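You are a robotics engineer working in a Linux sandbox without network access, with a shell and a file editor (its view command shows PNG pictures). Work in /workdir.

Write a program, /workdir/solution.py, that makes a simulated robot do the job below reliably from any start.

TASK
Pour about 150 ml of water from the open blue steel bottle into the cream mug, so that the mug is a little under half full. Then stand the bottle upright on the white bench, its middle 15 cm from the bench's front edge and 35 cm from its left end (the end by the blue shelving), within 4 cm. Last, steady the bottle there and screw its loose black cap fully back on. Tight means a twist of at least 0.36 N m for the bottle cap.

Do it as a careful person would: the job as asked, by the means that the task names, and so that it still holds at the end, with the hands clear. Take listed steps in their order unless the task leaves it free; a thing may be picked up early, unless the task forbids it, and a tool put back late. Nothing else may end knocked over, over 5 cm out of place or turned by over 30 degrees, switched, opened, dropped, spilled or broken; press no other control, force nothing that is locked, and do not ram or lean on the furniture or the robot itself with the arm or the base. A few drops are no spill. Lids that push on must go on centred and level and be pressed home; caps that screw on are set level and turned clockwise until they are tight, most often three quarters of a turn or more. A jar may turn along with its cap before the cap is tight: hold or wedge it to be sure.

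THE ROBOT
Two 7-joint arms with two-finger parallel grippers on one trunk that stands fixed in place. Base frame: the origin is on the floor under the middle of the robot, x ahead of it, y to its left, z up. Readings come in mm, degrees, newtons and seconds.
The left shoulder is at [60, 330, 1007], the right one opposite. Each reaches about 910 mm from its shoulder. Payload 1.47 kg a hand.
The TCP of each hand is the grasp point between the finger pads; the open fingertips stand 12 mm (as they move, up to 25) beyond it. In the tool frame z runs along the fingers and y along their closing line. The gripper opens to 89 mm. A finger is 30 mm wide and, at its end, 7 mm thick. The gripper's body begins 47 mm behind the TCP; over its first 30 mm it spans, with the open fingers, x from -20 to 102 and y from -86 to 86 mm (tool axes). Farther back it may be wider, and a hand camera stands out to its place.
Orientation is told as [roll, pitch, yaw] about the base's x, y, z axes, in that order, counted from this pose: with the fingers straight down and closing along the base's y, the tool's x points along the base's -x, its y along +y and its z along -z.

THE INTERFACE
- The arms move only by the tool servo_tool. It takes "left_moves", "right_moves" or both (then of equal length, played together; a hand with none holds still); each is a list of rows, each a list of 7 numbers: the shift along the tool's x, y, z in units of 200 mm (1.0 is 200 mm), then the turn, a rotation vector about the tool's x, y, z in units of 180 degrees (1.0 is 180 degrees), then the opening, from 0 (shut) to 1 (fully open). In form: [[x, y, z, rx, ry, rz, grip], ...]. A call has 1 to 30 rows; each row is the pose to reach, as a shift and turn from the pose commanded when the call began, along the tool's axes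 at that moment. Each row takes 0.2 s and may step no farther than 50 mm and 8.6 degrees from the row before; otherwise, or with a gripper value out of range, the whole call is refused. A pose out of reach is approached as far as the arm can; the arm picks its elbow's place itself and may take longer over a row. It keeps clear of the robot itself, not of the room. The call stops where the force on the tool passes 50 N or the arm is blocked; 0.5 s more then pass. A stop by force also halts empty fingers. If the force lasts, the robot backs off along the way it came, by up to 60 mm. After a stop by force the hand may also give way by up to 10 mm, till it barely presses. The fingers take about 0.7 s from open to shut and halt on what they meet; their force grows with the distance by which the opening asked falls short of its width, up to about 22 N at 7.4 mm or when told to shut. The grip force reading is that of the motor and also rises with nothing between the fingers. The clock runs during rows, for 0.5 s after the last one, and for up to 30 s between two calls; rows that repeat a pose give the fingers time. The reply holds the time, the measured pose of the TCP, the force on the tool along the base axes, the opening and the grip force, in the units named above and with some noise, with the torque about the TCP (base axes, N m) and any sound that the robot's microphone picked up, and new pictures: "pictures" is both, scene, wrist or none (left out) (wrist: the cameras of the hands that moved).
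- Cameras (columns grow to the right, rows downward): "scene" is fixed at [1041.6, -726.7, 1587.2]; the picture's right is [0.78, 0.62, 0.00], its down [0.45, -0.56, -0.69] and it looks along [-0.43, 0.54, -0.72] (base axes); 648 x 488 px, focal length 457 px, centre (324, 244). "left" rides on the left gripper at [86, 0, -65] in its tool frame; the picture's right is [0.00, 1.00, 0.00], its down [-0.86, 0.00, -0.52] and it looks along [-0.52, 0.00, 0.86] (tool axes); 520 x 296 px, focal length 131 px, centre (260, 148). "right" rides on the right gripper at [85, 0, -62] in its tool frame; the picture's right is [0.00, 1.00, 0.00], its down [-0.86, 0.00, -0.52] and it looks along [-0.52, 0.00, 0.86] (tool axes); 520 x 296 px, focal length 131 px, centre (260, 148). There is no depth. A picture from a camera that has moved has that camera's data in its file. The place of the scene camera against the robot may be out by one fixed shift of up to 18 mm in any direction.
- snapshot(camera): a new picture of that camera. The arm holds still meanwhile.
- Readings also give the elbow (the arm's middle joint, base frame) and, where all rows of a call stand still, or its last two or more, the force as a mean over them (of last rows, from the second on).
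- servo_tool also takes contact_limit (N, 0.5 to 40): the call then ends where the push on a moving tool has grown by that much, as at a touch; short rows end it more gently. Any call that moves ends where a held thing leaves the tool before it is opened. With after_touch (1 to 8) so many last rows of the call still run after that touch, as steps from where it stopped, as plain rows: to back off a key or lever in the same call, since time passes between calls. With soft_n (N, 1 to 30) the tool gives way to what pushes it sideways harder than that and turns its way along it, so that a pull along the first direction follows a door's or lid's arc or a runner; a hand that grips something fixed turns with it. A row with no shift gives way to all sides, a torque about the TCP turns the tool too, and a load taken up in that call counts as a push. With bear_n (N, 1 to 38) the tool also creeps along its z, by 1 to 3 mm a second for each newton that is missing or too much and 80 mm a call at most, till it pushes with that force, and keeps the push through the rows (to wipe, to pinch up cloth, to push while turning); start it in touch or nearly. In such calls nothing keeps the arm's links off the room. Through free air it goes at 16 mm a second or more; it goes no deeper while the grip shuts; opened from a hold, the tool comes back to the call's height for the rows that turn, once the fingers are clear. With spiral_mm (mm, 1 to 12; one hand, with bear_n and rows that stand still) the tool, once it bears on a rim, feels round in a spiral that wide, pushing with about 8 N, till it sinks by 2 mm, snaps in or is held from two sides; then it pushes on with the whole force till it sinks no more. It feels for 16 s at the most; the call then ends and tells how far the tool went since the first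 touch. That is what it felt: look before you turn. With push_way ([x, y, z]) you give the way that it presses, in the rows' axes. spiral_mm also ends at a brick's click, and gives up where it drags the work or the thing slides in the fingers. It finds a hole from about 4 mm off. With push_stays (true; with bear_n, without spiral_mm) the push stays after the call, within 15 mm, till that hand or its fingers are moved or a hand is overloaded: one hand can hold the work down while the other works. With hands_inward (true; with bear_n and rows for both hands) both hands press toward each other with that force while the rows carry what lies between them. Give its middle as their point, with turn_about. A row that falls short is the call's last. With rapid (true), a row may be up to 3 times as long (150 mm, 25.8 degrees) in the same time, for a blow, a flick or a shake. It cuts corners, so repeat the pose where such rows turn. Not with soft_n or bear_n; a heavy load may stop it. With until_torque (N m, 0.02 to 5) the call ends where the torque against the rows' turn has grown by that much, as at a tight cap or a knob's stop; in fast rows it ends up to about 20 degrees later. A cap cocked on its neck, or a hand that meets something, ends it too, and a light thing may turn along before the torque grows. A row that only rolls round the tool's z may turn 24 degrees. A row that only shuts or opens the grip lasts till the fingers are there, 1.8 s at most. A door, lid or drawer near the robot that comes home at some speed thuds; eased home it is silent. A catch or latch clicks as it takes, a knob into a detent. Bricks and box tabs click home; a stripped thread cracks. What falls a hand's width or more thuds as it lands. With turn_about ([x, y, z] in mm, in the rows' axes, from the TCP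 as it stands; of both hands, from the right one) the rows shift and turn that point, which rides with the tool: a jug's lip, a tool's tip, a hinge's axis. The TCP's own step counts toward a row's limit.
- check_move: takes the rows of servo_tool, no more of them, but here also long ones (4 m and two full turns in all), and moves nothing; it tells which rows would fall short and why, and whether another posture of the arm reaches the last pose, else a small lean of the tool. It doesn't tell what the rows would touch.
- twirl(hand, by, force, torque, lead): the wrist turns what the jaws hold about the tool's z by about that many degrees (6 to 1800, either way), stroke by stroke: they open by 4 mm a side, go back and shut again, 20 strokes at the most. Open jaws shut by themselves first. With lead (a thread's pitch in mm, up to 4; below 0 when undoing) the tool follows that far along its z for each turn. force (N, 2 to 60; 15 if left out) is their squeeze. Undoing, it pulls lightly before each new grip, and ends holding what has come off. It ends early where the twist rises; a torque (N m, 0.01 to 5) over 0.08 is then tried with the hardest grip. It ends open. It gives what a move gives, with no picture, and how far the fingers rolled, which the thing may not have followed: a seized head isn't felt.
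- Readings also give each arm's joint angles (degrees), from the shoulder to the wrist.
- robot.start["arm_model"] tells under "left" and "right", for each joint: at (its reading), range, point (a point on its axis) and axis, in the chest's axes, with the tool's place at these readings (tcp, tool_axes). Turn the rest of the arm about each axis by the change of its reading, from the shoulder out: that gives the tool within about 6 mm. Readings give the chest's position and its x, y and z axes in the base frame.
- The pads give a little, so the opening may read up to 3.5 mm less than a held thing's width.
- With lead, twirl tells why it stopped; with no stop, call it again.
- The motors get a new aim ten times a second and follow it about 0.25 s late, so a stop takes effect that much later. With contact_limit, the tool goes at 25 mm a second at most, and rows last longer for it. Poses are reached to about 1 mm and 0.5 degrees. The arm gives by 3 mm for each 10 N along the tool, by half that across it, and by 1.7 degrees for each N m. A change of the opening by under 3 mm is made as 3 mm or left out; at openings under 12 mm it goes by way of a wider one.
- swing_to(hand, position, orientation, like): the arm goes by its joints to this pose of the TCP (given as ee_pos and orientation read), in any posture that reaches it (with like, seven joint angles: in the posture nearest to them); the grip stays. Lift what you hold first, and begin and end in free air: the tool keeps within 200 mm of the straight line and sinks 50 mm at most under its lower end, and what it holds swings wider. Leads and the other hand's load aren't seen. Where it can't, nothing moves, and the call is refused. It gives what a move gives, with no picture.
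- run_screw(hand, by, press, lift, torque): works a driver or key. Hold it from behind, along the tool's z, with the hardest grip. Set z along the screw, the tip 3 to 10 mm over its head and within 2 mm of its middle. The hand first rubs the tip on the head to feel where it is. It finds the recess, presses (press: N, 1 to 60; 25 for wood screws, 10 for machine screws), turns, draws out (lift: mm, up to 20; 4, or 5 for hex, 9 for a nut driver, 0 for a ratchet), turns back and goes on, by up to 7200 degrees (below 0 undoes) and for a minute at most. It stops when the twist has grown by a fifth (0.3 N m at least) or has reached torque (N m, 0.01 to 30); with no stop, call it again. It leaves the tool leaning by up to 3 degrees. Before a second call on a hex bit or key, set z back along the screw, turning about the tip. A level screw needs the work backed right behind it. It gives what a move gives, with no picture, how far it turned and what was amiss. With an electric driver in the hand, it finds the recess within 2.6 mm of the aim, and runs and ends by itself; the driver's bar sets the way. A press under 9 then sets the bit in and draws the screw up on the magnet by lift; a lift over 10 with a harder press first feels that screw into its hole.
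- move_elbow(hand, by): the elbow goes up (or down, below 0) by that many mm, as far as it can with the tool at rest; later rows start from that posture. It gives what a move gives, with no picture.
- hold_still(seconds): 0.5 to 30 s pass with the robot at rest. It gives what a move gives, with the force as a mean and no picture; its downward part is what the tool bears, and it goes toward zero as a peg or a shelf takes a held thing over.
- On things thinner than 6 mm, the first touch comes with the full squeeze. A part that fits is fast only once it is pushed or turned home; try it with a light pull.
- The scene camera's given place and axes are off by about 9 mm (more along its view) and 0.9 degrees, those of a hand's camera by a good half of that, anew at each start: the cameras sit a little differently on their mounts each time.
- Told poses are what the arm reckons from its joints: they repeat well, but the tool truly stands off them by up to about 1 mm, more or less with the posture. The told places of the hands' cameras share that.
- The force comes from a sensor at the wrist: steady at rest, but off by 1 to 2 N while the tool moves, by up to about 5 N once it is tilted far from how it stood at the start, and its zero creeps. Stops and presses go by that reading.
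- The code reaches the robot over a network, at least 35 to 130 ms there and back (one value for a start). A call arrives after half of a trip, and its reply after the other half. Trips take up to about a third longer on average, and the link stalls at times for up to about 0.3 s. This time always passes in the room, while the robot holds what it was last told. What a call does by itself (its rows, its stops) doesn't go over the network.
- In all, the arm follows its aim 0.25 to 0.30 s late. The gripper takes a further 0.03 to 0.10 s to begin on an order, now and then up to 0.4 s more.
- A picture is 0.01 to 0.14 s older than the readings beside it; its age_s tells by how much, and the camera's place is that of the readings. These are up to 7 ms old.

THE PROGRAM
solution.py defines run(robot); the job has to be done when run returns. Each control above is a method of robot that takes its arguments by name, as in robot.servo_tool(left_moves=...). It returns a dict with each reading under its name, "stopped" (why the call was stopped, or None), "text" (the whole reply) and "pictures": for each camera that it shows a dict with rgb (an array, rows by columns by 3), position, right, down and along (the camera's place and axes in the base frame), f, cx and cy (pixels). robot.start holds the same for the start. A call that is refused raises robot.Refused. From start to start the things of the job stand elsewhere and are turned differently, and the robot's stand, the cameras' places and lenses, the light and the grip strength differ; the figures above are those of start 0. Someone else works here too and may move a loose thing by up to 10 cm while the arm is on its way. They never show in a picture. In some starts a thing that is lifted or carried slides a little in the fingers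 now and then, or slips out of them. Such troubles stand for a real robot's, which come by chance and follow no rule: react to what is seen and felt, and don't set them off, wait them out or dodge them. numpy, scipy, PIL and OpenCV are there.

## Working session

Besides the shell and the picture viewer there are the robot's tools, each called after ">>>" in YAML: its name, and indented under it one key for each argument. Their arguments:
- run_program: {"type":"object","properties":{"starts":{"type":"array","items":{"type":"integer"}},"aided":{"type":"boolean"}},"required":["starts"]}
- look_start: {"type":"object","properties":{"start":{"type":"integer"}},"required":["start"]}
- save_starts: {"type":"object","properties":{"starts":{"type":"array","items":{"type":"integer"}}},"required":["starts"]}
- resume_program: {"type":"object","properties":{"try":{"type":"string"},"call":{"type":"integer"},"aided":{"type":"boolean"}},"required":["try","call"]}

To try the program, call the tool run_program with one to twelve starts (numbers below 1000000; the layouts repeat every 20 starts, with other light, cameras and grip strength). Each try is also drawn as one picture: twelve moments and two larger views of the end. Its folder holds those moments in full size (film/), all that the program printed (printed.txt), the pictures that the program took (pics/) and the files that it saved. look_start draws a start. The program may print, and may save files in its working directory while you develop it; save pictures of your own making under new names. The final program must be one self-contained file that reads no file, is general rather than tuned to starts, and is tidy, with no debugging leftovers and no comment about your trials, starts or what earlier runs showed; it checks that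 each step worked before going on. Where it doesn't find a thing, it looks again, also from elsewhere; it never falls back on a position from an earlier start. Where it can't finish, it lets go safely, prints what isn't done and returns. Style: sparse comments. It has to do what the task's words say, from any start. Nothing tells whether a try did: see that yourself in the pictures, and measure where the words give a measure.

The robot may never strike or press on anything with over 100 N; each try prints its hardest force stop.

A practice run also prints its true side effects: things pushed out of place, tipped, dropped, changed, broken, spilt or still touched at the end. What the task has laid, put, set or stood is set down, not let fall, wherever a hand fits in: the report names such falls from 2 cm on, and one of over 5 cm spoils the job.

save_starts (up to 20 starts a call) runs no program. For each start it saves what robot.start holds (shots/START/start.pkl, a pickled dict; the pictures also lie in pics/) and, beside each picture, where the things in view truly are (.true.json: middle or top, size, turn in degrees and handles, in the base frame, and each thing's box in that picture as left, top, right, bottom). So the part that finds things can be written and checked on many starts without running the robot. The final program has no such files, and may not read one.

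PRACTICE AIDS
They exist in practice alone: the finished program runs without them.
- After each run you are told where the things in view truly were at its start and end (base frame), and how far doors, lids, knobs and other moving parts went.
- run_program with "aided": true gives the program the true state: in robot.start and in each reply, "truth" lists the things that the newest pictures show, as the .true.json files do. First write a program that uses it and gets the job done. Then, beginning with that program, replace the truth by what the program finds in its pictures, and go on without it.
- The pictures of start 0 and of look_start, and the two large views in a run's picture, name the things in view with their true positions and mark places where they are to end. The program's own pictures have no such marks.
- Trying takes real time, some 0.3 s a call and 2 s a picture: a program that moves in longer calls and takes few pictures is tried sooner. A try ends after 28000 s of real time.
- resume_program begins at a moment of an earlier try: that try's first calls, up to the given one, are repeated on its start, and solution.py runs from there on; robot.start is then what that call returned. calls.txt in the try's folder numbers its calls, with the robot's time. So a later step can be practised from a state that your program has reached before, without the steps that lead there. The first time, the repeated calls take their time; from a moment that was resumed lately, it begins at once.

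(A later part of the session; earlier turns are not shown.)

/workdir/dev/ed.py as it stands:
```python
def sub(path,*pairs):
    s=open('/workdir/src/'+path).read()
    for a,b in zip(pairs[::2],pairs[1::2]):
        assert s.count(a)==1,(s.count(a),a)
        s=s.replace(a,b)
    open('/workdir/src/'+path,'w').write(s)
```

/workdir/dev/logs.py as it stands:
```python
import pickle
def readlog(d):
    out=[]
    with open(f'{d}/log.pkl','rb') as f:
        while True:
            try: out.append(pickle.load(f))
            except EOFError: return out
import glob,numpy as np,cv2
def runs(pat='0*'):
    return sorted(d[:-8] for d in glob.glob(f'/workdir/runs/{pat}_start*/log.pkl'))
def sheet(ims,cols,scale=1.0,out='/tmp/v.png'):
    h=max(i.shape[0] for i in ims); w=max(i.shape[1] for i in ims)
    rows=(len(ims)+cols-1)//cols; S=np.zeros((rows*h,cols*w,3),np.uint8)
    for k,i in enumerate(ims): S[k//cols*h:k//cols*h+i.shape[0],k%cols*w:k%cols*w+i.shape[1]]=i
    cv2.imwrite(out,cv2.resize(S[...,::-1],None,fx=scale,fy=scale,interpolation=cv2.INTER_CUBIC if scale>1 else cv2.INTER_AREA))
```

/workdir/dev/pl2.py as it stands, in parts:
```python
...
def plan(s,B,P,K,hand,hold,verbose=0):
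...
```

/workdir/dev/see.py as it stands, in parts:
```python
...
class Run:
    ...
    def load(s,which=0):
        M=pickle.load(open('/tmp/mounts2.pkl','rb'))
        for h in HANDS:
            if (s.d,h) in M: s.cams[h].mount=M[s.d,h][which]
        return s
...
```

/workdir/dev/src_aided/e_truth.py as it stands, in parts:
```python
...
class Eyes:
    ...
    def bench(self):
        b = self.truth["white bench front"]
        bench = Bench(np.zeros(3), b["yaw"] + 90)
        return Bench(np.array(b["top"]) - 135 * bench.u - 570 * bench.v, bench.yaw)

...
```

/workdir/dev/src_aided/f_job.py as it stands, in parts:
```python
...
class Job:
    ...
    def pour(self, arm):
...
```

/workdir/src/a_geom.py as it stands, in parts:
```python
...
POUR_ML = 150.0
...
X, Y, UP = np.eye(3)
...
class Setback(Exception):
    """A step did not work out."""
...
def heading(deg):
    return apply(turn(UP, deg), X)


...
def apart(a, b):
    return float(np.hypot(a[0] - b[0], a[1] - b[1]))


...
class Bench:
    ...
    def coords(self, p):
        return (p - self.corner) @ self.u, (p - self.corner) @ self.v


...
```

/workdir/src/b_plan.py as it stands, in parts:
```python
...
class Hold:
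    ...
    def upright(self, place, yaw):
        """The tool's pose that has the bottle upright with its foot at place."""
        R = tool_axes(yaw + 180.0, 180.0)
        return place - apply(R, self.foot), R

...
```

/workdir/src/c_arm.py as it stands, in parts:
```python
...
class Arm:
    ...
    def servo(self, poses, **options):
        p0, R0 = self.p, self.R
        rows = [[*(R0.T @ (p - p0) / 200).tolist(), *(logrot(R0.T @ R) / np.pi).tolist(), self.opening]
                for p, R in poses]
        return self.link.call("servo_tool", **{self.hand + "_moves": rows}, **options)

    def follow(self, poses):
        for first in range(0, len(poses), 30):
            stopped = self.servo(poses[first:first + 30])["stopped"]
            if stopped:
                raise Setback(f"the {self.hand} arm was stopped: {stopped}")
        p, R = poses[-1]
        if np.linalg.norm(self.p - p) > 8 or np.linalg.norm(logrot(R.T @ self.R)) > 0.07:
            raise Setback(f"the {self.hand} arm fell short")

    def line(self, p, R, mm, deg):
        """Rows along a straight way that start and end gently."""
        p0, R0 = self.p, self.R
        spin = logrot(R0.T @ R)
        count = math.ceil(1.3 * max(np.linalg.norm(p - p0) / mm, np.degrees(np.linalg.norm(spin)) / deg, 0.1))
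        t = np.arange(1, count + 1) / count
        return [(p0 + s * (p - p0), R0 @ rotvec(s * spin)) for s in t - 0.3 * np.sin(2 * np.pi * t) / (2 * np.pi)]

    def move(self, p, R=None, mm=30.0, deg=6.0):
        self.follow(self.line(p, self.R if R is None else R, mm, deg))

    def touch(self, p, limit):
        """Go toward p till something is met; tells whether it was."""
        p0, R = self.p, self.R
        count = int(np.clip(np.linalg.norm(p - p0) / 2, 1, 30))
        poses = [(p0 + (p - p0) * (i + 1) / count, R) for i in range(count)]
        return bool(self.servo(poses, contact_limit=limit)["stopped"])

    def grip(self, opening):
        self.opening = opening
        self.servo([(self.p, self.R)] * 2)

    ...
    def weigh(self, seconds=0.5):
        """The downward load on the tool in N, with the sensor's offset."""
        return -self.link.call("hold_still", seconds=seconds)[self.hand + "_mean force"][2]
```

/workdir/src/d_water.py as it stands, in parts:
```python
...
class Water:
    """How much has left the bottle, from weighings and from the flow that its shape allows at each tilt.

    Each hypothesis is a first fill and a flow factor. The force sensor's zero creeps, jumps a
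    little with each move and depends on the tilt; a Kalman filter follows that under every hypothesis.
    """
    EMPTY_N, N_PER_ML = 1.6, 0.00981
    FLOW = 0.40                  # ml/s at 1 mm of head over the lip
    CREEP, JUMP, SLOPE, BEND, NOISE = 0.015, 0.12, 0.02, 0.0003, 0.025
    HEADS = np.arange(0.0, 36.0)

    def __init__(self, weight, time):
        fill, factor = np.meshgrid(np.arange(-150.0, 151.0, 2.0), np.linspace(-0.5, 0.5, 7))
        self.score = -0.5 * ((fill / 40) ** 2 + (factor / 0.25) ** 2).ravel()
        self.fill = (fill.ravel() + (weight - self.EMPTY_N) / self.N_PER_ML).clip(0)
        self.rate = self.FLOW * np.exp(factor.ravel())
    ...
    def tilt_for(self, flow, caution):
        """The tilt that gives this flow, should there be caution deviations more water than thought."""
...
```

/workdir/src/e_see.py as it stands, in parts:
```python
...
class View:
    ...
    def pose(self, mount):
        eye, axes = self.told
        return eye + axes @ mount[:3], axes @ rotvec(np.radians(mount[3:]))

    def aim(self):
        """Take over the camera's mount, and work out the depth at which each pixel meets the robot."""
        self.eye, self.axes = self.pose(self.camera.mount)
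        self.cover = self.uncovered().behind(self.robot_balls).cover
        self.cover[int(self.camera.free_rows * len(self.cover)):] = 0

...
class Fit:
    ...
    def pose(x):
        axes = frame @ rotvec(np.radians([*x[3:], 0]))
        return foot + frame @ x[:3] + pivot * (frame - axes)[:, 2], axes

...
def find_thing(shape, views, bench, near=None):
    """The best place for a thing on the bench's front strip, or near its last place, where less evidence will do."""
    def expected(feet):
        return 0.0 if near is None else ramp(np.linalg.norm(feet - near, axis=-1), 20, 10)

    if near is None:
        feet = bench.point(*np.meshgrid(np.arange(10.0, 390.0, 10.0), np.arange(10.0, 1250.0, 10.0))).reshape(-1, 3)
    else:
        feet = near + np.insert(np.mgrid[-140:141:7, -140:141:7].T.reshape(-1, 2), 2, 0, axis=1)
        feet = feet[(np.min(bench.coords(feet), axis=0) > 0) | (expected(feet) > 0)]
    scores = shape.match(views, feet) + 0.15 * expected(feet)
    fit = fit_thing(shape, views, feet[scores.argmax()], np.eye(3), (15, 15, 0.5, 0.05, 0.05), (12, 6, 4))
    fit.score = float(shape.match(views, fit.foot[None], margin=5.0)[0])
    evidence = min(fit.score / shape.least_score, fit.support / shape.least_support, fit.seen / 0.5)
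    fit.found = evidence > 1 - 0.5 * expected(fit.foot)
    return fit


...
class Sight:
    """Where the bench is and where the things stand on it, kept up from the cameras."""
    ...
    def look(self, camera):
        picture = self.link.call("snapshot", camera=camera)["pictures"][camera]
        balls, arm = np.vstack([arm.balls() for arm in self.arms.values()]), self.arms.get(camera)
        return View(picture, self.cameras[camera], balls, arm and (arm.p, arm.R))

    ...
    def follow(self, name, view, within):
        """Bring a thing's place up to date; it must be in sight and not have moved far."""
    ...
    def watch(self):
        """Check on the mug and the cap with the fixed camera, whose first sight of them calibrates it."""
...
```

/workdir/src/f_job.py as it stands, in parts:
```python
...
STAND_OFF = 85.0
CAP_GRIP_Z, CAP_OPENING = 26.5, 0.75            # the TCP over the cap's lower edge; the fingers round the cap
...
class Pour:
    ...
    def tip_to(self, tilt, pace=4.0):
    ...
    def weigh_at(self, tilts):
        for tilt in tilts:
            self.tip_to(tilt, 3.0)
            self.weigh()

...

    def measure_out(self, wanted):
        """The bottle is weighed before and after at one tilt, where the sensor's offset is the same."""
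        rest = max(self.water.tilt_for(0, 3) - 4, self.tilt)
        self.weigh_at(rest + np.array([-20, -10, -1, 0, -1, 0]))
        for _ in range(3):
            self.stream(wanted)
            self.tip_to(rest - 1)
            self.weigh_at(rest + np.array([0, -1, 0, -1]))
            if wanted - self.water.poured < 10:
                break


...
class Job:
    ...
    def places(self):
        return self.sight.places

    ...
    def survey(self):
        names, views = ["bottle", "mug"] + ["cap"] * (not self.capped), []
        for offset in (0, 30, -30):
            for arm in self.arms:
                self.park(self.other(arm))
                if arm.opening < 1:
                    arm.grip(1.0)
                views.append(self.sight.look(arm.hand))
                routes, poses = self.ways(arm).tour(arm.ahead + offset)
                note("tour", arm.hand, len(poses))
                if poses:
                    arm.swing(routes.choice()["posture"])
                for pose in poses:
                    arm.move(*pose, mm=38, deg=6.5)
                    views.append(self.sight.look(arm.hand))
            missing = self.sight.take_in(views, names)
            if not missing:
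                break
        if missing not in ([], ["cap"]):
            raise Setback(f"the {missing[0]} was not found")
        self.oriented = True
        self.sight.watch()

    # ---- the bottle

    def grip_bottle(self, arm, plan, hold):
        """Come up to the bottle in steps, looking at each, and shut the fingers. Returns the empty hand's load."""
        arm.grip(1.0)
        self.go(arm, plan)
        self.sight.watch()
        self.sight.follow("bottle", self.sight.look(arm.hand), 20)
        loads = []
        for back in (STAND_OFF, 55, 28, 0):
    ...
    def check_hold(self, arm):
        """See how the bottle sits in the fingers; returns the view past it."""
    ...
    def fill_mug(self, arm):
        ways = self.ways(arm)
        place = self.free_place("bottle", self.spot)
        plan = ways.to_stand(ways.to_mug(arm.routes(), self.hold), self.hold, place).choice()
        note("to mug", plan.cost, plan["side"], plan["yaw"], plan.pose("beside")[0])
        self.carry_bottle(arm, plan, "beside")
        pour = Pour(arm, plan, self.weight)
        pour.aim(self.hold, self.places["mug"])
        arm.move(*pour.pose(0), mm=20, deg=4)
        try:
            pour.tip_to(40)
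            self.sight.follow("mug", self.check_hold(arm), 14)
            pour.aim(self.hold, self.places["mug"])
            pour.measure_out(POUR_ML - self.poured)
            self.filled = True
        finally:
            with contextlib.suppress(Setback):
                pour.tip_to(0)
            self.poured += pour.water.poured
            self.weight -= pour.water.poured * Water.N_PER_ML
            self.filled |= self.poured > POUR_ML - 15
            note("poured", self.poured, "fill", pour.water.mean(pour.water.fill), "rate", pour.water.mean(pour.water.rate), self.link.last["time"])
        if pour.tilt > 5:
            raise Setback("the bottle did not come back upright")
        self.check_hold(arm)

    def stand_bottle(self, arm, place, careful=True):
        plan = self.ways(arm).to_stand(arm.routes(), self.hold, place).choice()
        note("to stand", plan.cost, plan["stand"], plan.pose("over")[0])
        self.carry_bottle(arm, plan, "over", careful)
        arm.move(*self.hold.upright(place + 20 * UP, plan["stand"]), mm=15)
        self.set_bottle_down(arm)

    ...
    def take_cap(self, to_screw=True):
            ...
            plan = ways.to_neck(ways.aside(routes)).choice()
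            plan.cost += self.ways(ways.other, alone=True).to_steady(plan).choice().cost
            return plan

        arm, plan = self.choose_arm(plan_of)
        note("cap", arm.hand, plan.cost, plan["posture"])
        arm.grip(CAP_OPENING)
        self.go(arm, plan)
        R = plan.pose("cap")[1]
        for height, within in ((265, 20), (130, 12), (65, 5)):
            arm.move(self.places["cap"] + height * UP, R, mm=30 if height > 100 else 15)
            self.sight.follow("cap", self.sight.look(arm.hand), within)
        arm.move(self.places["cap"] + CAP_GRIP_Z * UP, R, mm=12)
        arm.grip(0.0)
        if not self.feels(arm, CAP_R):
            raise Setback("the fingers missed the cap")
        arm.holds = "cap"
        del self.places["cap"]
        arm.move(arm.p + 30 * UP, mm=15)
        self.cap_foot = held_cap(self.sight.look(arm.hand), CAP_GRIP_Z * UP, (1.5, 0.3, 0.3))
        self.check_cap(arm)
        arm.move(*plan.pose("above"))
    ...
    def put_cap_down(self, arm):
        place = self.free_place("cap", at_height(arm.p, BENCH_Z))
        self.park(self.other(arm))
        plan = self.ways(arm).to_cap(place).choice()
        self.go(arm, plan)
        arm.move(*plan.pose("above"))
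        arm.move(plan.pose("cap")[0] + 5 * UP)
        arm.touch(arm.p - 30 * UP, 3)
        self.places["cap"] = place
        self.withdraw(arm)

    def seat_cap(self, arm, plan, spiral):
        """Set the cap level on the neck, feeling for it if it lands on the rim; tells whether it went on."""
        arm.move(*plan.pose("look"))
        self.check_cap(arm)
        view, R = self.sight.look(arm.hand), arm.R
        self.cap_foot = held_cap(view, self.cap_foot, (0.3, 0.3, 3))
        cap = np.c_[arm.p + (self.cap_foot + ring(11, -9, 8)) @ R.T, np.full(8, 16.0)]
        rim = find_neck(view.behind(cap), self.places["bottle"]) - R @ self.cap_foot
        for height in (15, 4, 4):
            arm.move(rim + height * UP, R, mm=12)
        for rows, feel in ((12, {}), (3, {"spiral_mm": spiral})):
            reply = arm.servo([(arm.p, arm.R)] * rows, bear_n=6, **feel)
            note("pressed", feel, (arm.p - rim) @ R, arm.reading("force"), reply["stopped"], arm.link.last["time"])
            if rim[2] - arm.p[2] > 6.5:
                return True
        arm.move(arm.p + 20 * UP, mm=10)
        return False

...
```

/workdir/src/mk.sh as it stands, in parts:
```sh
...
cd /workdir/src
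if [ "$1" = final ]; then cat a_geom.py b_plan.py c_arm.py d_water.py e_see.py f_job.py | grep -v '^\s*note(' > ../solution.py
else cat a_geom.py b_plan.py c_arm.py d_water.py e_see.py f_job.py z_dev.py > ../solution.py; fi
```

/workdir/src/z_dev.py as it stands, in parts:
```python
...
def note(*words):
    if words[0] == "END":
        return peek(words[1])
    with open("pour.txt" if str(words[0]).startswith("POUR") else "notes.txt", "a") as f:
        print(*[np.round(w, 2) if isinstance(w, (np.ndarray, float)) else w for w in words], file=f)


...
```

View /tmp/v.png

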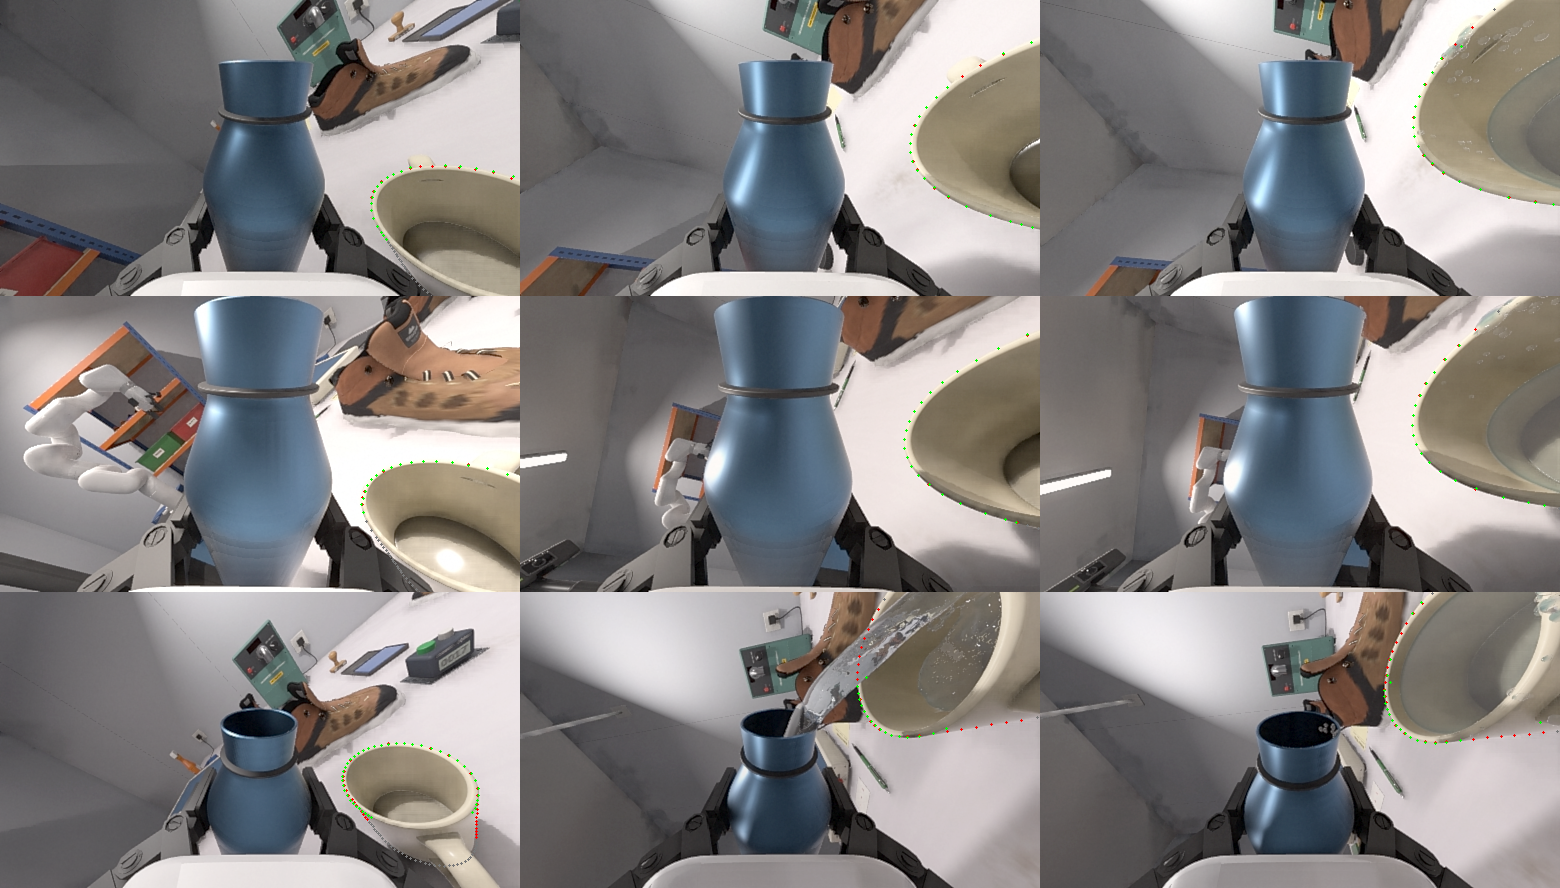

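```bash
cd /workdir/dev; PYTHONPATH=/workdir/dev python3 - <<'EOF'
from ed import sub
sub('e_see.py','''    evidence = min(fit.score / shape.least_score, fit.support / shape.least_support, fit.seen / 0.5)
    fit.found = evidence > 1 - 0.5 * expected(fit.foot)
''','''    evidence, lenience = min(fit.score / shape.least_score, fit.support / shape.least_support), expected(fit.foot)
    fit.found = evidence > 1 - 0.5 * lenience and fit.seen > 0.5 - 0.4 * lenience
''')
sub('c_arm.py','''    def follow(self, poses):
        for first in range(0, len(poses), 30):
            stopped = self.servo(poses[first:first + 30])["stopped"]
''','''    def follow(self, poses, **options):
        for first in range(0, len(poses), 30):
            stopped = self.servo(poses[first:first + 30], **options)["stopped"]
''','''    def touch(self, p, limit):''','''    def ease(self, p, R=None):
        """A slow move close to things, which an unexpected touch ends."""
        self.follow(self.line(p, self.R if R is None else R, 8, 2), contact_limit=6)

    def touch(self, p, limit):''')
sub('f_job.py','''    def measure_out(self, wanted):
        """The bottle is weighed before and after at one tilt, where the sensor's offset is the same."""
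        rest = max(self.water.tilt_for(0, 3) - 4, self.tilt)
        self.weigh_at(rest + np.array([-20, -10, -1, 0, -1, 0]))
''','''    def measure_out(self, wanted, locate):
        """The bottle is weighed before and after at one tilt, where the sensor's offset is the same."""
        self.tip_to(40)
        self.aim(*locate())
        rest = max(self.water.tilt_for(0, 3) - 4, self.tilt)
        self.weigh_at(rest + np.array([-20, -10, 0]))
        self.aim(*locate())
        self.weigh_at(rest + np.array([-1, 0, -1]))
''','''        try:
            pour.tip_to(40)
            self.sight.follow("mug", self.check_hold(arm), 14)
            pour.aim(self.hold, self.places["mug"])
            pour.measure_out(POUR_ML - self.poured)
''','''
        def locate():
            self.sight.follow("mug", self.check_hold(arm), 14)
            return self.hold, self.places["mug"]

        try:
            pour.measure_out(POUR_ML - self.poured, locate)
''','''        self.sight.watch()
        self.sight.follow("bottle", self.sight.look(arm.hand), 20)
        loads = []
        for back in (STAND_OFF, 55, 28, 0):
            p, R = hold.upright(self.places["bottle"], plan["grasp"])
            arm.move(p - back * R[:, 2], R, mm=30 if back == STAND_OFF else 12)
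            loads.append(arm.weigh())
            if back:
                self.sight.follow("bottle", self.sight.look(arm.hand), 20 if back == STAND_OFF else 6)
        arm.grip(0.0)
''','''        self.sight.watch()
        loads = []
        for above, back, within in ((150, STAND_OFF, 20), (75, STAND_OFF, 20), (0, STAND_OFF, 20),
                                    (0, 55, 20), (0, 28, 6), (0, 0, 6)):
            self.sight.follow("bottle", self.sight.look(arm.hand), within)
            p, R = hold.upright(self.places["bottle"], plan["grasp"])
            arm.ease(p + above * UP - back * R[:, 2], R)
            if not above:
                loads.append(arm.weigh())
        arm.grip(0.0)
''','''        R = plan.pose("cap")[1]
        for height, within in ((265, 20), (130, 12), (65, 5)):
            arm.move(self.places["cap"] + height * UP, R, mm=30 if height > 100 else 15)
            self.sight.follow("cap", self.sight.look(arm.hand), within)
        arm.move(self.places["cap"] + CAP_GRIP_Z * UP, R, mm=12)
''','''        self.sight.watch()
        arm.move(*plan.pose("above"))
        for height, within in ((130, 20), (65, 12), (CAP_GRIP_Z, 5)):
            self.sight.follow("cap", self.sight.look(arm.hand), within)
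            arm.ease(self.places["cap"] + height * UP, plan.pose("cap")[1])
''','''        arm.move(*self.hold.upright(place + 20 * UP, plan["stand"]), mm=15)
''','''        arm.ease(*self.hold.upright(place + 20 * UP, plan["stand"]))
''','''        arm.move(plan.pose("cap")[0] + 5 * UP)
''','''        arm.ease(plan.pose("cap")[0] + 5 * UP)
''','''        for height in (15, 4, 4):
            arm.move(rim + height * UP, R, mm=12)
''','''        for height in (15, 4, 4):
            arm.ease(rim + height * UP, R)
''')
sub('d_water.py','FLOW = 0.40 ','FLOW = 0.46 ')
EOF
sed -n '/def seat_cap/,/def tighten/p' ../src/f_job.py
```

```text
    def seat_cap(self, arm, plan, spiral):
        """Set the cap level on the neck, feeling for it if it lands on the rim; tells whether it went on."""
        arm.move(*plan.pose("look"))
        self.check_cap(arm)
        view, R = self.sight.look(arm.hand), arm.R
        self.cap_foot = held_cap(view, self.cap_foot, (0.3, 0.3, 3))
        cap = np.c_[arm.p + (self.cap_foot + ring(11, -9, 8)) @ R.T, np.full(8, 16.0)]
        rim = find_neck(view.behind(cap), self.places["bottle"]) - R @ self.cap_foot
        for height in (15, 4, 4):
            arm.ease(rim + height * UP, R)
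        for rows, feel in ((12, {}), (3, {"spiral_mm": spiral})):
            reply = arm.servo([(arm.p, arm.R)] * rows, bear_n=6, **feel)
            note("pressed", feel, (arm.p - rim) @ R, arm.reading("force"), reply["stopped"], arm.link.last["time"])
            if rim[2] - arm.p[2] > 6.5:
                return True
        arm.move(arm.p + 20 * UP, mm=10)
        return False

    def tighten_cap(self, arm):
```

```bash
cd /workdir; python3 - <<'EOF'
import pickle,glob,numpy as np
for s in range(2000,2020):
    st=pickle.load(open(f'shots/{s}/start.pkl','rb')); p=st['pictures']['scene']
    print(s,st['left_ee_pos'],st['right_ee_pos'],np.round(p['position']),round(p['f'],1))
import sys; sys.path.insert(0,'dev')
from logs import *
for d in runs('019')[:3]:
    st=readlog(d)[0]['state']; print(d,st['left_ee_pos'],st['right_ee_pos'])
EOF
```

```text
2000 [367.9, 133.9, 1138.5] [367.7, -136.7, 1160.4] [1223. -968. 1765.] 637.5
2001 [374.6, 115.0, 1149.0] [372.0, -275.3, 1113.5] [ 449.  -76. 2041.] 613.2
2002 [355.2, 164.8, 1162.0] [379.5, -97.7, 1124.3] [ 624.  126. 2026.] 520.4
2003 [368.1, 135.0, 1158.7] [365.0, -141.1, 1123.6] [ 734.   55. 2024.] 625.4
2004 [359.0, 157.2, 1161.3] [361.6, -150.7, 1138.3] [ 663. -137. 2040.] 493.1
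2005 [359.6, 155.8, 1141.6] [373.2, -117.5, 1150.9] [ 705. -101. 2035.] 447.5
2006 [381.6, 88.7, 1191.3] [344.8, -185.7, 1154.3] [ 597. -226. 2032.] 451.6
2007 [393.0, 245.1, 1182.1] [365.1, -142.4, 1107.4] [ 949.  639. 1771.] 498.9
2008 [363.6, 144.5, 1140.2] [373.3, -118.9, 1210.2] [ 659.   34. 2030.] 609.2
2009 [374.6, 112.6, 1127.1] [381.8, -261.4, 1127.7] [ 714.   11. 2028.] 592.6
2010 [354.4, 166.3, 1173.5] [370.3, -126.7, 1207.3] [ 646.   55. 2040.] 623.4
2011 [374.3, 116.0, 1128.0] [352.7, -169.7, 1110.2] [1064.  424. 1789.] 634.5
2012 [352.1, 171.1, 1182.1] [361.9, -149.2, 1147.5] [ 813.   74. 2005.] 595.3
2013 [385.0, 73.0, 1158.3] [346.5, -182.4, 1189.9] [ 470. -180. 2044.] 416.1
2014 [292.3, 260.8, 1170.1] [384.3, -76.0, 1142.6] [ 552.  199. 2027.] 494.2
2015 [375.2, 111.2, 1131.1] [339.9, -194.1, 1177.7] [ 625. -129. 2034.] 460.4
2016 [320.1, -11.2, 1176.8] [375.4, -466.3, 1169.9] [ 383. -288. 2044.] 381.3
2017 [378.0, 266.8, 1107.7] [369.1, -129.1, 1209.2] [ 659.  187. 2010.] 561.9
2018 [374.8, 116.2, 1177.6] [336.0, -200.5, 1128.8] [1370.  196. 1631.] 533.0
2019 [369.5, 128.8, 1178.3] [370.8, -126.2, 1108.8] [ 760.  -49. 2009.] 590.5
/workdir/runs/019_start1001 [378.1, 102.6, 1209.0] [358.9, -451.1, 1177.4]
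/workdir/runs/019_start1002 [340.5, 193.1, 1133.6] [360.2, -451.2, 1178.0]
/workdir/runs/019_start1003 [347.2, 183.3, 1106.8] [359.8, -449.9, 1176.9]
```

```bash
cd /workdir; cat > src/y_faults.py <<'EOF'


# ---------------------------------------------------------------- fault injection (development only)
import os
FAULTS = ["bottle", "mug", "mug blind", "cap", "seat", "twirl", "off spot", "hold", "calls", "calls", "bottle late", "calls"]


def pick_fault(robot):
    seed = int(np.asarray(robot.start["pictures"]["scene"]["rgb"]).sum())
    for k in range(len(FAULTS)):
        try:
            os.mkdir(f"/tmp/fault_{BATCH}_{k}")
            return FAULTS[k], np.random.default_rng(seed)
        except FileExistsError:
            pass
        except OSError:
            break
    return FAULTS[seed % len(FAULTS)], np.random.default_rng(seed)


def once(cls, name, before=None, after=None, skip=0, times=1):
    original, count = getattr(cls, name), [0]

    def wrapper(self, *a, **k):
        count[0] += 1
        active = skip < count[0] <= skip + times
        if active and before:
            before(self, *a)
        out = original(self, *a, **k)
        return after(self, out) if active and after else out
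    setattr(cls, name, wrapper)


plain_run = run


def run(robot):
    fault, rng = pick_fault(robot)
    print("FAULT", fault)
    note("FAULT", fault)

    def shift(name):
        def do(job, *a):
            for _ in range(200):
                p = job.places[name] + rng.uniform(55, 100) * heading(rng.uniform(0, 360))
                u, v = job.sight.bench.coords(p)
                if 50 < u < 200 and all(apart(p, q) > 125 for n, q in job.places.items() if n != name) and (name == "bottle" or apart(p, job.spot) > 135):
                    break
            note("FAULT shifts", name, job.places[name], p)
            job.places[name] = p
        return do

    def fail(*a):
        raise Setback("injected")
    if fault == "bottle":
        once(Job, "take_bottle", shift("bottle"))
    if fault == "bottle late":
        once(Job, "take_cap", shift("mug"))
        def nudge(job, *a):
            job.places["bottle"] = job.places["bottle"] + 28 * heading(rng.uniform(0, 360))
        once(Job, "screw_cap", nudge)
    if fault.startswith("mug"):
        once(Job, "fill_mug", shift("mug"))
        if "blind" in fault:
            Sight.watch = lambda self: None
    if fault == "cap":
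        once(Job, "take_cap", shift("cap"))
    if fault == "seat":
        plain, count = find_neck, [0]
        def off(view, foot):
            count[0] += 1
            return plain(view, foot) + (13 if count[0] <= 3 else 0) * heading(rng.uniform(0, 360))
        globals()["find_neck"] = off
    if fault == "twirl":
        once(Job, "tighten_cap", after=lambda job, out: False)
    if fault == "off spot":
        once(Job, "free_place", after=lambda job, out: out)
        plain_stand, count = Job.stand_bottle, [0]
        def stand(job, arm, place, careful=True):
            count[0] += 1
            plain_stand(job, arm, place - (55 if count[0] == 1 else 0) * job.sight.bench.v, careful)
        Job.stand_bottle = stand
    if fault == "hold":
        once(Job, "check_hold", after=fail, skip=int(rng.integers(1, 6)))
        once(Job, "check_cap", after=fail, skip=int(rng.integers(0, 3)))
    if fault == "calls":
        first = int(rng.integers(8, 60))
        for at in (first, first + int(rng.integers(30, 70)), first + int(rng.integers(110, 150))):
            note("FAULT at", at)
            once(Arm, "follow", after=fail, skip=at)
    plain_run(robot)


BATCH = "a"
EOF
cat > src/mk.sh <<'EOF'
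#!/bin/bash
# mk.sh dev | faults | final
cd /workdir/src
if [ "$1" = final ]; then cat a_geom.py b_plan.py c_arm.py d_water.py e_see.py f_job.py | grep -v '^\s*note(' > ../solution.py
elif [ "$1" = faults ]; then cat a_geom.py b_plan.py c_arm.py d_water.py e_see.py f_job.py z_dev.py y_faults.py > ../solution.py
else cat a_geom.py b_plan.py c_arm.py d_water.py e_see.py f_job.py z_dev.py > ../solution.py; fi
EOF
src/mk.sh dev; python3 -c "import solution"
```

```text
(no output)
```

>>> run_program:
  starts: [1001,1004,1012,1013,1014,1015,1017,1018,1019,1020,1021,1024]

```text
start 1001: the program ran to its end; ended at 409 s after 284 calls; force stops 0; side effects: none; picture: runs/021_start1001/film.png
truly, at the start (base frame, mm): steel water bottle middle [618.0, -125.0, 866.0], turned -135.0 degrees; mug middle [681.0, -431.0, 807.0], turned -3.0 degrees; white bench front top [635.0, -70.0, 760.0], turned -90.0 degrees
truly, at the end (base frame, mm): steel water bottle middle [649.0, 149.0, 866.0], turned -96.0 degrees; mug middle [681.0, -431.0, 807.0], turned -3.0 degrees; white bench front top [635.0, -70.0, 760.0], turned -90.0 degrees; boot tongue middle [864.0, -333.0, 868.0], turned to -0.0 degrees (shut 0.0, open 75.0); count key middle [860.0, -535.0, 816.0], slid to -0.0 (shut 0.0, open 6.0); zero key middle [860.0, -567.0, 816.0], slid to -0.0 (shut 0.0, open 6.0); boot upper middle [868.0, -331.0, 827.0], turned -86.0 degrees
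truly, parts that move: boot tongue turns from 0 (shut) to 75 (open) degrees: -0 at the start, -0 to -0 on the way, -0 at the end; detector switch slides from 0 (shut) to 16 (open) mm: 0 at the start, 0 to 0 on the way, 0 at the end; count key slides from 0 (shut) to 6 (open) mm: -0 at the start, -0 to -0 on the way, -0 at the end; zero key slides from 0 (shut) to 6 (open) mm: -0 at the start, -0 to -0 on the way, -0 at the end
Setback: the bottle slid in the fingers.
Done: about 160 ml poured.

start 1004: the program ran to its end; ended at 309 s after 204 calls; force stops 0; side effects: none; picture: runs/021_start1004/film.png
truly, at the start (base frame, mm): steel water bottle middle [775.0, -38.0, 866.0], turned -87.0 degrees; mug middle [677.0, -182.0, 807.0], turned 96.0 degrees; white bench front top [685.0, -70.0, 760.0], turned -90.0 degrees
truly, at the end (base frame, mm): steel water bottle middle [700.0, 149.0, 866.0], turned -53.0 degrees; mug middle [677.0, -182.0, 807.0], turned 96.0 degrees; white bench front top [685.0, -70.0, 760.0], turned -90.0 degrees; boot tongue middle [914.0, -333.0, 868.0], turned to -0.0 degrees (shut 0.0, open 75.0); bottle cap middle [700.0, 149.0, 967.0], turned 31.0 degrees; boot upper middle [918.0, -331.0, 827.0], turned -86.0 degrees; pen middle [860.0, -110.0, 765.0], turned -10.0 degrees
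truly, parts that move: detector switch slides from 0 (shut) to 16 (open) mm: 0 at the start, 0 to 0 on the way, 0 at the end; boot tongue turns from 0 (shut) to 75 (open) degrees: -0 at the start, -0 to -0 on the way, -0 at the end; count key slides from 0 (shut) to 6 (open) mm: -0 at the start, -0 to -0 on the way, -0 at the end; zero key slides from 0 (shut) to 6 (open) mm: -0 at the start, -0 to -0 on the way, -0 at the end
Done: about 146 ml poured.

start 1012: the program ran to its end; ended at 302 s after 208 calls; force stops 0; side effects: none; picture: runs/021_start1012/film.png
truly, at the start (base frame, mm): steel water bottle middle [662.0, 56.0, 866.0], turned -137.0 degrees; mug middle [556.0, -268.0, 807.0], turned 56.0 degrees; white bench front top [635.0, -20.0, 760.0], turned -90.0 degrees; bottle cap middle [570.0, 100.0, 769.0], turned -90.0 degrees
truly, at the end (base frame, mm): steel water bottle middle [651.0, 200.0, 866.0], turned -109.0 degrees; mug middle [556.0, -268.0, 807.0], turned 56.0 degrees; white bench front top [635.0, -20.0, 760.0], turned -90.0 degrees; boot tongue middle [864.0, -283.0, 868.0], turned to -0.0 degrees (shut 0.0, open 75.0); boot upper middle [869.0, -281.0, 827.0], turned -86.0 degrees; bottle cap middle [651.0, 200.0, 967.0], turned -24.0 degrees; count key middle [860.0, -485.0, 816.0], slid to -0.0 (shut 0.0, open 6.0)
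truly, parts that move: detector switch slides from 0 (shut) to 16 (open) mm: 0 at the start, 0 to 0 on the way, 0 at the end; boot tongue turns from 0 (shut) to 75 (open) degrees: -0 at the start, -0 to -0 on the way, -0 at the end; count key slides from 0 (shut) to 6 (open) mm: -0 at the start, -0 to -0 on the way, -0 at the end; zero key slides from 0 (shut) to 6 (open) mm: -0 at the start, -0 to -0 on the way, -0 at the end
Done: about 150 ml poured.

start 1013: the program ran to its end; ended at 305 s after 209 calls; force stops 0; side effects: none; picture: runs/021_start1013/film.png
truly, at the start (base frame, mm): steel water bottle middle [633.0, -191.0, 866.0], turned -10.0 degrees; mug middle [509.0, -178.0, 807.0], turned -4.0 degrees; white bench front top [585.0, -70.0, 760.0], turned -90.0 degrees
truly, at the end (base frame, mm): steel water bottle middle [602.0, 151.0, 866.0], turned -19.0 degrees; mug middle [509.0, -178.0, 807.0], turned -4.0 degrees; white bench front top [585.0, -70.0, 760.0], turned -90.0 degrees; bottle cap middle [602.0, 151.0, 968.0], turned 66.0 degrees; pen middle [760.0, -110.0, 765.0], turned -10.0 degrees; boot tongue middle [814.0, -333.0, 868.0], turned to -0.0 degrees (shut 0.0, open 75.0)
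truly, parts that move: detector switch slides from 0 (shut) to 16 (open) mm: 0 at the start, 0 to 0 on the way, 0 at the end; boot tongue turns from 0 (shut) to 75 (open) degrees: -0 at the start, -0 to -0 on the way, -0 at the end; count key slides from 0 (shut) to 6 (open) mm: -0 at the start, -0 to -0 on the way, -0 at the end; zero key slides from 0 (shut) to 6 (open) mm: -0 at the start, -0 to -0 on the way, -0 at the end
Done: about 152 ml poured.

start 1014: the program ran to its end; ended at 305 s after 201 calls; force stops 0; side effects: none; picture: runs/021_start1014/film.png
truly, at the start (base frame, mm): steel water bottle middle [575.0, 231.0, 866.0], turned -155.0 degrees; mug middle [613.0, -12.0, 807.0], turned 31.0 degrees; white bench front top [635.0, -20.0, 760.0], turned -90.0 degrees
truly, at the end (base frame, mm): steel water bottle middle [649.0, 203.0, 866.0], turned -168.0 degrees; mug middle [613.0, -12.0, 807.0], turned 31.0 degrees; white bench front top [635.0, -20.0, 760.0], turned -90.0 degrees; bottle cap middle [649.0, 203.0, 968.0], turned -35.0 degrees; pen middle [810.0, -60.0, 765.0], turned -10.0 degrees; sticker backing card middle [815.0, 60.0, 761.0], turned -90.0 degrees; detector switch middle [868.0, 50.0, 796.0], slid to 0.0 (shut 0.0, open 16.0); boot tongue middle [864.0, -283.0, 868.0], turned to -0.0 degrees (shut 0.0, open 75.0)
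truly, parts that move: detector switch slides from 0 (shut) to 16 (open) mm: 0 at the start, 0 to 0 on the way, 0 at the end; boot tongue turns from 0 (shut) to 75 (open) degrees: -0 at the start, -0 to -0 on the way, -0 at the end
Done: about 167 ml poured.

start 1015: the program ran to its end; ended at 291 s after 203 calls; force stops 0; side effects: none; picture: runs/021_start1015/film.png
truly, at the start (base frame, mm): steel water bottle middle [488.0, -119.0, 866.0], turned 58.0 degrees; mug middle [654.0, -278.0, 807.0], turned 87.0 degrees; white bench front top [585.0, -20.0, 760.0], turned -90.0 degrees
truly, at the end (base frame, mm): steel water bottle middle [598.0, 202.0, 866.0], turned 102.0 degrees; mug middle [654.0, -278.0, 807.0], turned 87.0 degrees; white bench front top [585.0, -20.0, 760.0], turned -90.0 degrees; boot tongue middle [814.0, -283.0, 868.0], turned to -0.0 degrees (shut 0.0, open 75.0); boot upper middle [819.0, -281.0, 827.0], turned -86.0 degrees; count key middle [810.0, -485.0, 816.0], slid to -0.0 (shut 0.0, open 6.0); zero key middle [810.0, -517.0, 816.0], slid to -0.0 (shut 0.0, open 6.0); bottle cap middle [598.0, 202.0, 968.0], turned 27.0 degrees; pen middle [760.0, -60.0, 765.0], turned -10.0 degrees
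truly, parts that move: detector switch slides from 0 (shut) to 16 (open) mm: 0 at the start, 0 to 0 on the way, 0 at the end; boot tongue turns from 0 (shut) to 75 (open) degrees: -0 at the start, -0 to -0 on the way, -0 at the end; count key slides from 0 (shut) to 6 (open) mm: -0 at the start, -0 to -0 on the way, -0 at the end; zero key slides from 0 (shut) to 6 (open) mm: -0 at the start, -0 to -0 on the way, -0 at the end
Done: about 154 ml poured.

start 1017: the program ran to its end; ended at 314 s after 201 calls; force stops 0; side effects: none; picture: runs/021_start1017/film.png
truly, at the start (base frame, mm): steel water bottle middle [662.0, 136.0, 866.0], turned -87.0 degrees; mug middle [575.0, -120.0, 807.0], turned 28.0 degrees; white bench front top [585.0, -20.0, 760.0], turned -90.0 degrees; bottle cap middle [520.0, 100.0, 769.0], turned -90.0 degrees
truly, at the end (base frame, mm): steel water bottle middle [600.0, 199.0, 866.0], turned -61.0 degrees; mug middle [575.0, -120.0, 807.0], turned 28.0 degrees; white bench front top [585.0, -20.0, 760.0], turned -90.0 degrees; boot tongue middle [814.0, -283.0, 868.0], turned to -0.0 degrees (shut 0.0, open 75.0); bottle cap middle [600.0, 199.0, 968.0], turned -29.0 degrees; pen middle [760.0, -60.0, 765.0], turned -10.0 degrees; boot upper middle [819.0, -281.0, 827.0], turned -86.0 degrees; detector switch middle [818.0, 50.0, 796.0], slid to 0.0 (shut 0.0, open 16.0); sticker backing card middle [765.0, 60.0, 761.0], turned -90.0 degrees
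truly, parts that move: detector switch slides from 0 (shut) to 16 (open) mm: 0 at the start, 0 to 0 on the way, 0 at the end; boot tongue turns from 0 (shut) to 75 (open) degrees: -0 at the start, -0 to -0 on the way, -0 at the end; count key slides from 0 (shut) to 6 (open) mm: -0 at the start, -0 to -0 on the way, -0 at the end; zero key slides from 0 (shut) to 6 (open) mm: -0 at the start, -0 to -0 on the way, -0 at the end
Done: about 148 ml poured.

start 1018: the program ran to its end; ended at 305 s after 207 calls; force stops 0; side effects: none; picture: runs/021_start1018/film.png
truly, at the start (base frame, mm): steel water bottle middle [608.0, -182.0, 866.0], turned -126.0 degrees; mug middle [707.0, -307.0, 807.0], turned -2.0 degrees; white bench front top [685.0, -70.0, 760.0], turned -90.0 degrees
truly, at the end (base frame, mm): steel water bottle middle [702.0, 151.0, 866.0], turned -84.0 degrees; mug middle [707.0, -307.0, 807.0], turned -2.0 degrees; white bench front top [685.0, -70.0, 760.0], turned -90.0 degrees; boot tongue middle [914.0, -333.0, 868.0], turned to -0.0 degrees (shut 0.0, open 75.0); boot upper middle [918.0, -331.0, 827.0], turned -86.0 degrees; count key middle [910.0, -535.0, 816.0], slid to -0.0 (shut 0.0, open 6.0); pen middle [860.0, -110.0, 765.0], turned -10.0 degrees
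truly, parts that move: boot tongue turns from 0 (shut) to 75 (open) degrees: -0 at the start, -0 to -0 on the way, -0 at the end; detector switch slides from 0 (shut) to 16 (open) mm: 0 at the start, 0 to 0 on the way, 0 at the end; count key slides from 0 (shut) to 6 (open) mm: -0 at the start, -0 to -0 on the way, -0 at the end; zero key slides from 0 (shut) to 6 (open) mm: -0 at the start, -0 to -0 on the way, -0 at the end
Done: about 154 ml poured.

start 1019: the program ran to its end; ended at 302 s after 205 calls; force stops 0; side effects: none; picture: runs/021_start1019/film.png
truly, at the start (base frame, mm): steel water bottle middle [629.0, 42.0, 866.0], turned -26.0 degrees; mug middle [567.0, -361.0, 807.0], turned -120.0 degrees; white bench front top [585.0, -70.0, 760.0], turned -90.0 degrees; bottle cap middle [520.0, 50.0, 769.0], turned -90.0 degrees
truly, at the end (base frame, mm): steel water bottle middle [600.0, 151.0, 866.0], turned -21.0 degrees; mug middle [567.0, -361.0, 807.0], turned -120.0 degrees; white bench front top [585.0, -70.0, 760.0], turned -90.0 degrees; boot tongue middle [814.0, -333.0, 868.0], turned to -0.0 degrees (shut 0.0, open 75.0); boot upper middle [818.0, -331.0, 827.0], turned -86.0 degrees; count key middle [810.0, -535.0, 816.0], slid to -0.0 (shut 0.0, open 6.0); zero key middle [810.0, -567.0, 816.0], slid to -0.0 (shut 0.0, open 6.0); bottle cap middle [600.0, 151.0, 968.0], turned 5.0 degrees
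truly, parts that move: detector switch slides from 0 (shut) to 16 (open) mm: 0 at the start, 0 to 0 on the way, 0 at the end; boot tongue turns from 0 (shut) to 75 (open) degrees: -0 at the start, -0 to -0 on the way, -0 at the end; count key slides from 0 (shut) to 6 (open) mm: -0 at the start, -0 to -0 on the way, -0 at the end; zero key slides from 0 (shut) to 6 (open) mm: -0 at the start, -0 to -0 on the way, -0 at the end
Done: about 156 ml poured.

start 1020: the program ran to its end; ended at 302 s after 202 calls; force stops 0; side effects: none; picture: runs/021_start1020/film.png
truly, at the start (base frame, mm): steel water bottle middle [591.0, -17.0, 866.0], turned 102.0 degrees; mug middle [576.0, -208.0, 807.0], turned -16.0 degrees; white bench front top [635.0, -20.0, 760.0], turned -90.0 degrees; bottle cap middle [570.0, 100.0, 769.0], turned -90.0 degrees
truly, at the end (base frame, mm): steel water bottle middle [650.0, 198.0, 866.0], turned 131.0 degrees; mug middle [576.0, -208.0, 807.0], turned -16.0 degrees; white bench front top [635.0, -20.0, 760.0], turned -90.0 degrees; boot tongue middle [864.0, -283.0, 868.0], turned to -0.0 degrees (shut 0.0, open 75.0); boot upper middle [869.0, -281.0, 827.0], turned -86.0 degrees; pen middle [810.0, -60.0, 765.0], turned -10.0 degrees; bottle cap middle [650.0, 198.0, 967.0], turned 12.0 degrees
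truly, parts that move: detector switch slides from 0 (shut) to 16 (open) mm: 0 at the start, 0 to 0 on the way, 0 at the end; boot tongue turns from 0 (shut) to 75 (open) degrees: -0 at the start, -0 to -0 on the way, -0 at the end; count key slides from 0 (shut) to 6 (open) mm: -0 at the start, -0 to -0 on the way, -0 at the end; zero key slides from 0 (shut) to 6 (open) mm: -0 at the start, -0 to -0 on the way, -0 at the end
Done: about 148 ml poured.

start 1021: the program ran to its end; ended at 305 s after 208 calls; force stops 0; side effects: none; picture: runs/021_start1021/film.png
truly, at the start (base frame, mm): steel water bottle middle [618.0, -125.0, 866.0], turned -135.0 degrees; mug middle [681.0, -431.0, 807.0], turned -3.0 degrees; white bench front top [635.0, -70.0, 760.0], turned -90.0 degrees; bottle cap middle [570.0, 50.0, 769.0], turned -90.0 degrees
truly, at the end (base frame, mm): steel water bottle middle [652.0, 152.0, 866.0], turned -119.0 degrees; mug middle [681.0, -431.0, 807.0], turned -3.0 degrees; white bench front top [635.0, -70.0, 760.0], turned -90.0 degrees; boot tongue middle [864.0, -333.0, 868.0], turned to -0.0 degrees (shut 0.0, open 75.0); count key middle [860.0, -535.0, 816.0], slid to -0.0 (shut 0.0, open 6.0); zero key middle [860.0, -567.0, 816.0], slid to -0.0 (shut 0.0, open 6.0); boot upper middle [869.0, -331.0, 827.0], turned -86.0 degrees
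truly, parts that move: boot tongue turns from 0 (shut) to 75 (open) degrees: -0 at the start, -0 to -0 on the way, -0 at the end; detector switch slides from 0 (shut) to 16 (open) mm: 0 at the start, 0 to 0 on the way, 0 at the end; count key slides from 0 (shut) to 6 (open) mm: -0 at the start, -0 to -0 on the way, -0 at the end; zero key slides from 0 (shut) to 6 (open) mm: -0 at the start, -0 to -0 on the way, -0 at the end
Done: about 145 ml poured.

start 1024: the program ran to its end; ended at 307 s after 208 calls; force stops 0; side effects: none; picture: runs/021_start1024/film.png
truly, at the start (base frame, mm): steel water bottle middle [775.0, -38.0, 866.0], turned -87.0 degrees; mug middle [677.0, -182.0, 807.0], turned 96.0 degrees; white bench front top [685.0, -70.0, 760.0], turned -90.0 degrees
truly, at the end (base frame, mm): steel water bottle middle [705.0, 150.0, 866.0], turned -54.0 degrees; mug middle [677.0, -182.0, 807.0], turned 96.0 degrees; white bench front top [685.0, -70.0, 760.0], turned -90.0 degrees; boot tongue middle [914.0, -333.0, 868.0], turned to -0.0 degrees (shut 0.0, open 75.0); bottle cap middle [705.0, 150.0, 968.0], turned 30.0 degrees; pen middle [860.0, -110.0, 765.0], turned -10.0 degrees; boot upper middle [918.0, -331.0, 827.0], turned -86.0 degrees
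truly, parts that move: detector switch slides from 0 (shut) to 16 (open) mm: 0 at the start, 0 to 0 on the way, 0 at the end; boot tongue turns from 0 (shut) to 75 (open) degrees: -0 at the start, -0 to -0 on the way, -0 at the end; count key slides from 0 (shut) to 6 (open) mm: -0 at the start, -0 to -0 on the way, -0 at the end; zero key slides from 0 (shut) to 6 (open) mm: -0 at the start, -0 to -0 on the way, -0 at the end
Done: about 157 ml poured.
```

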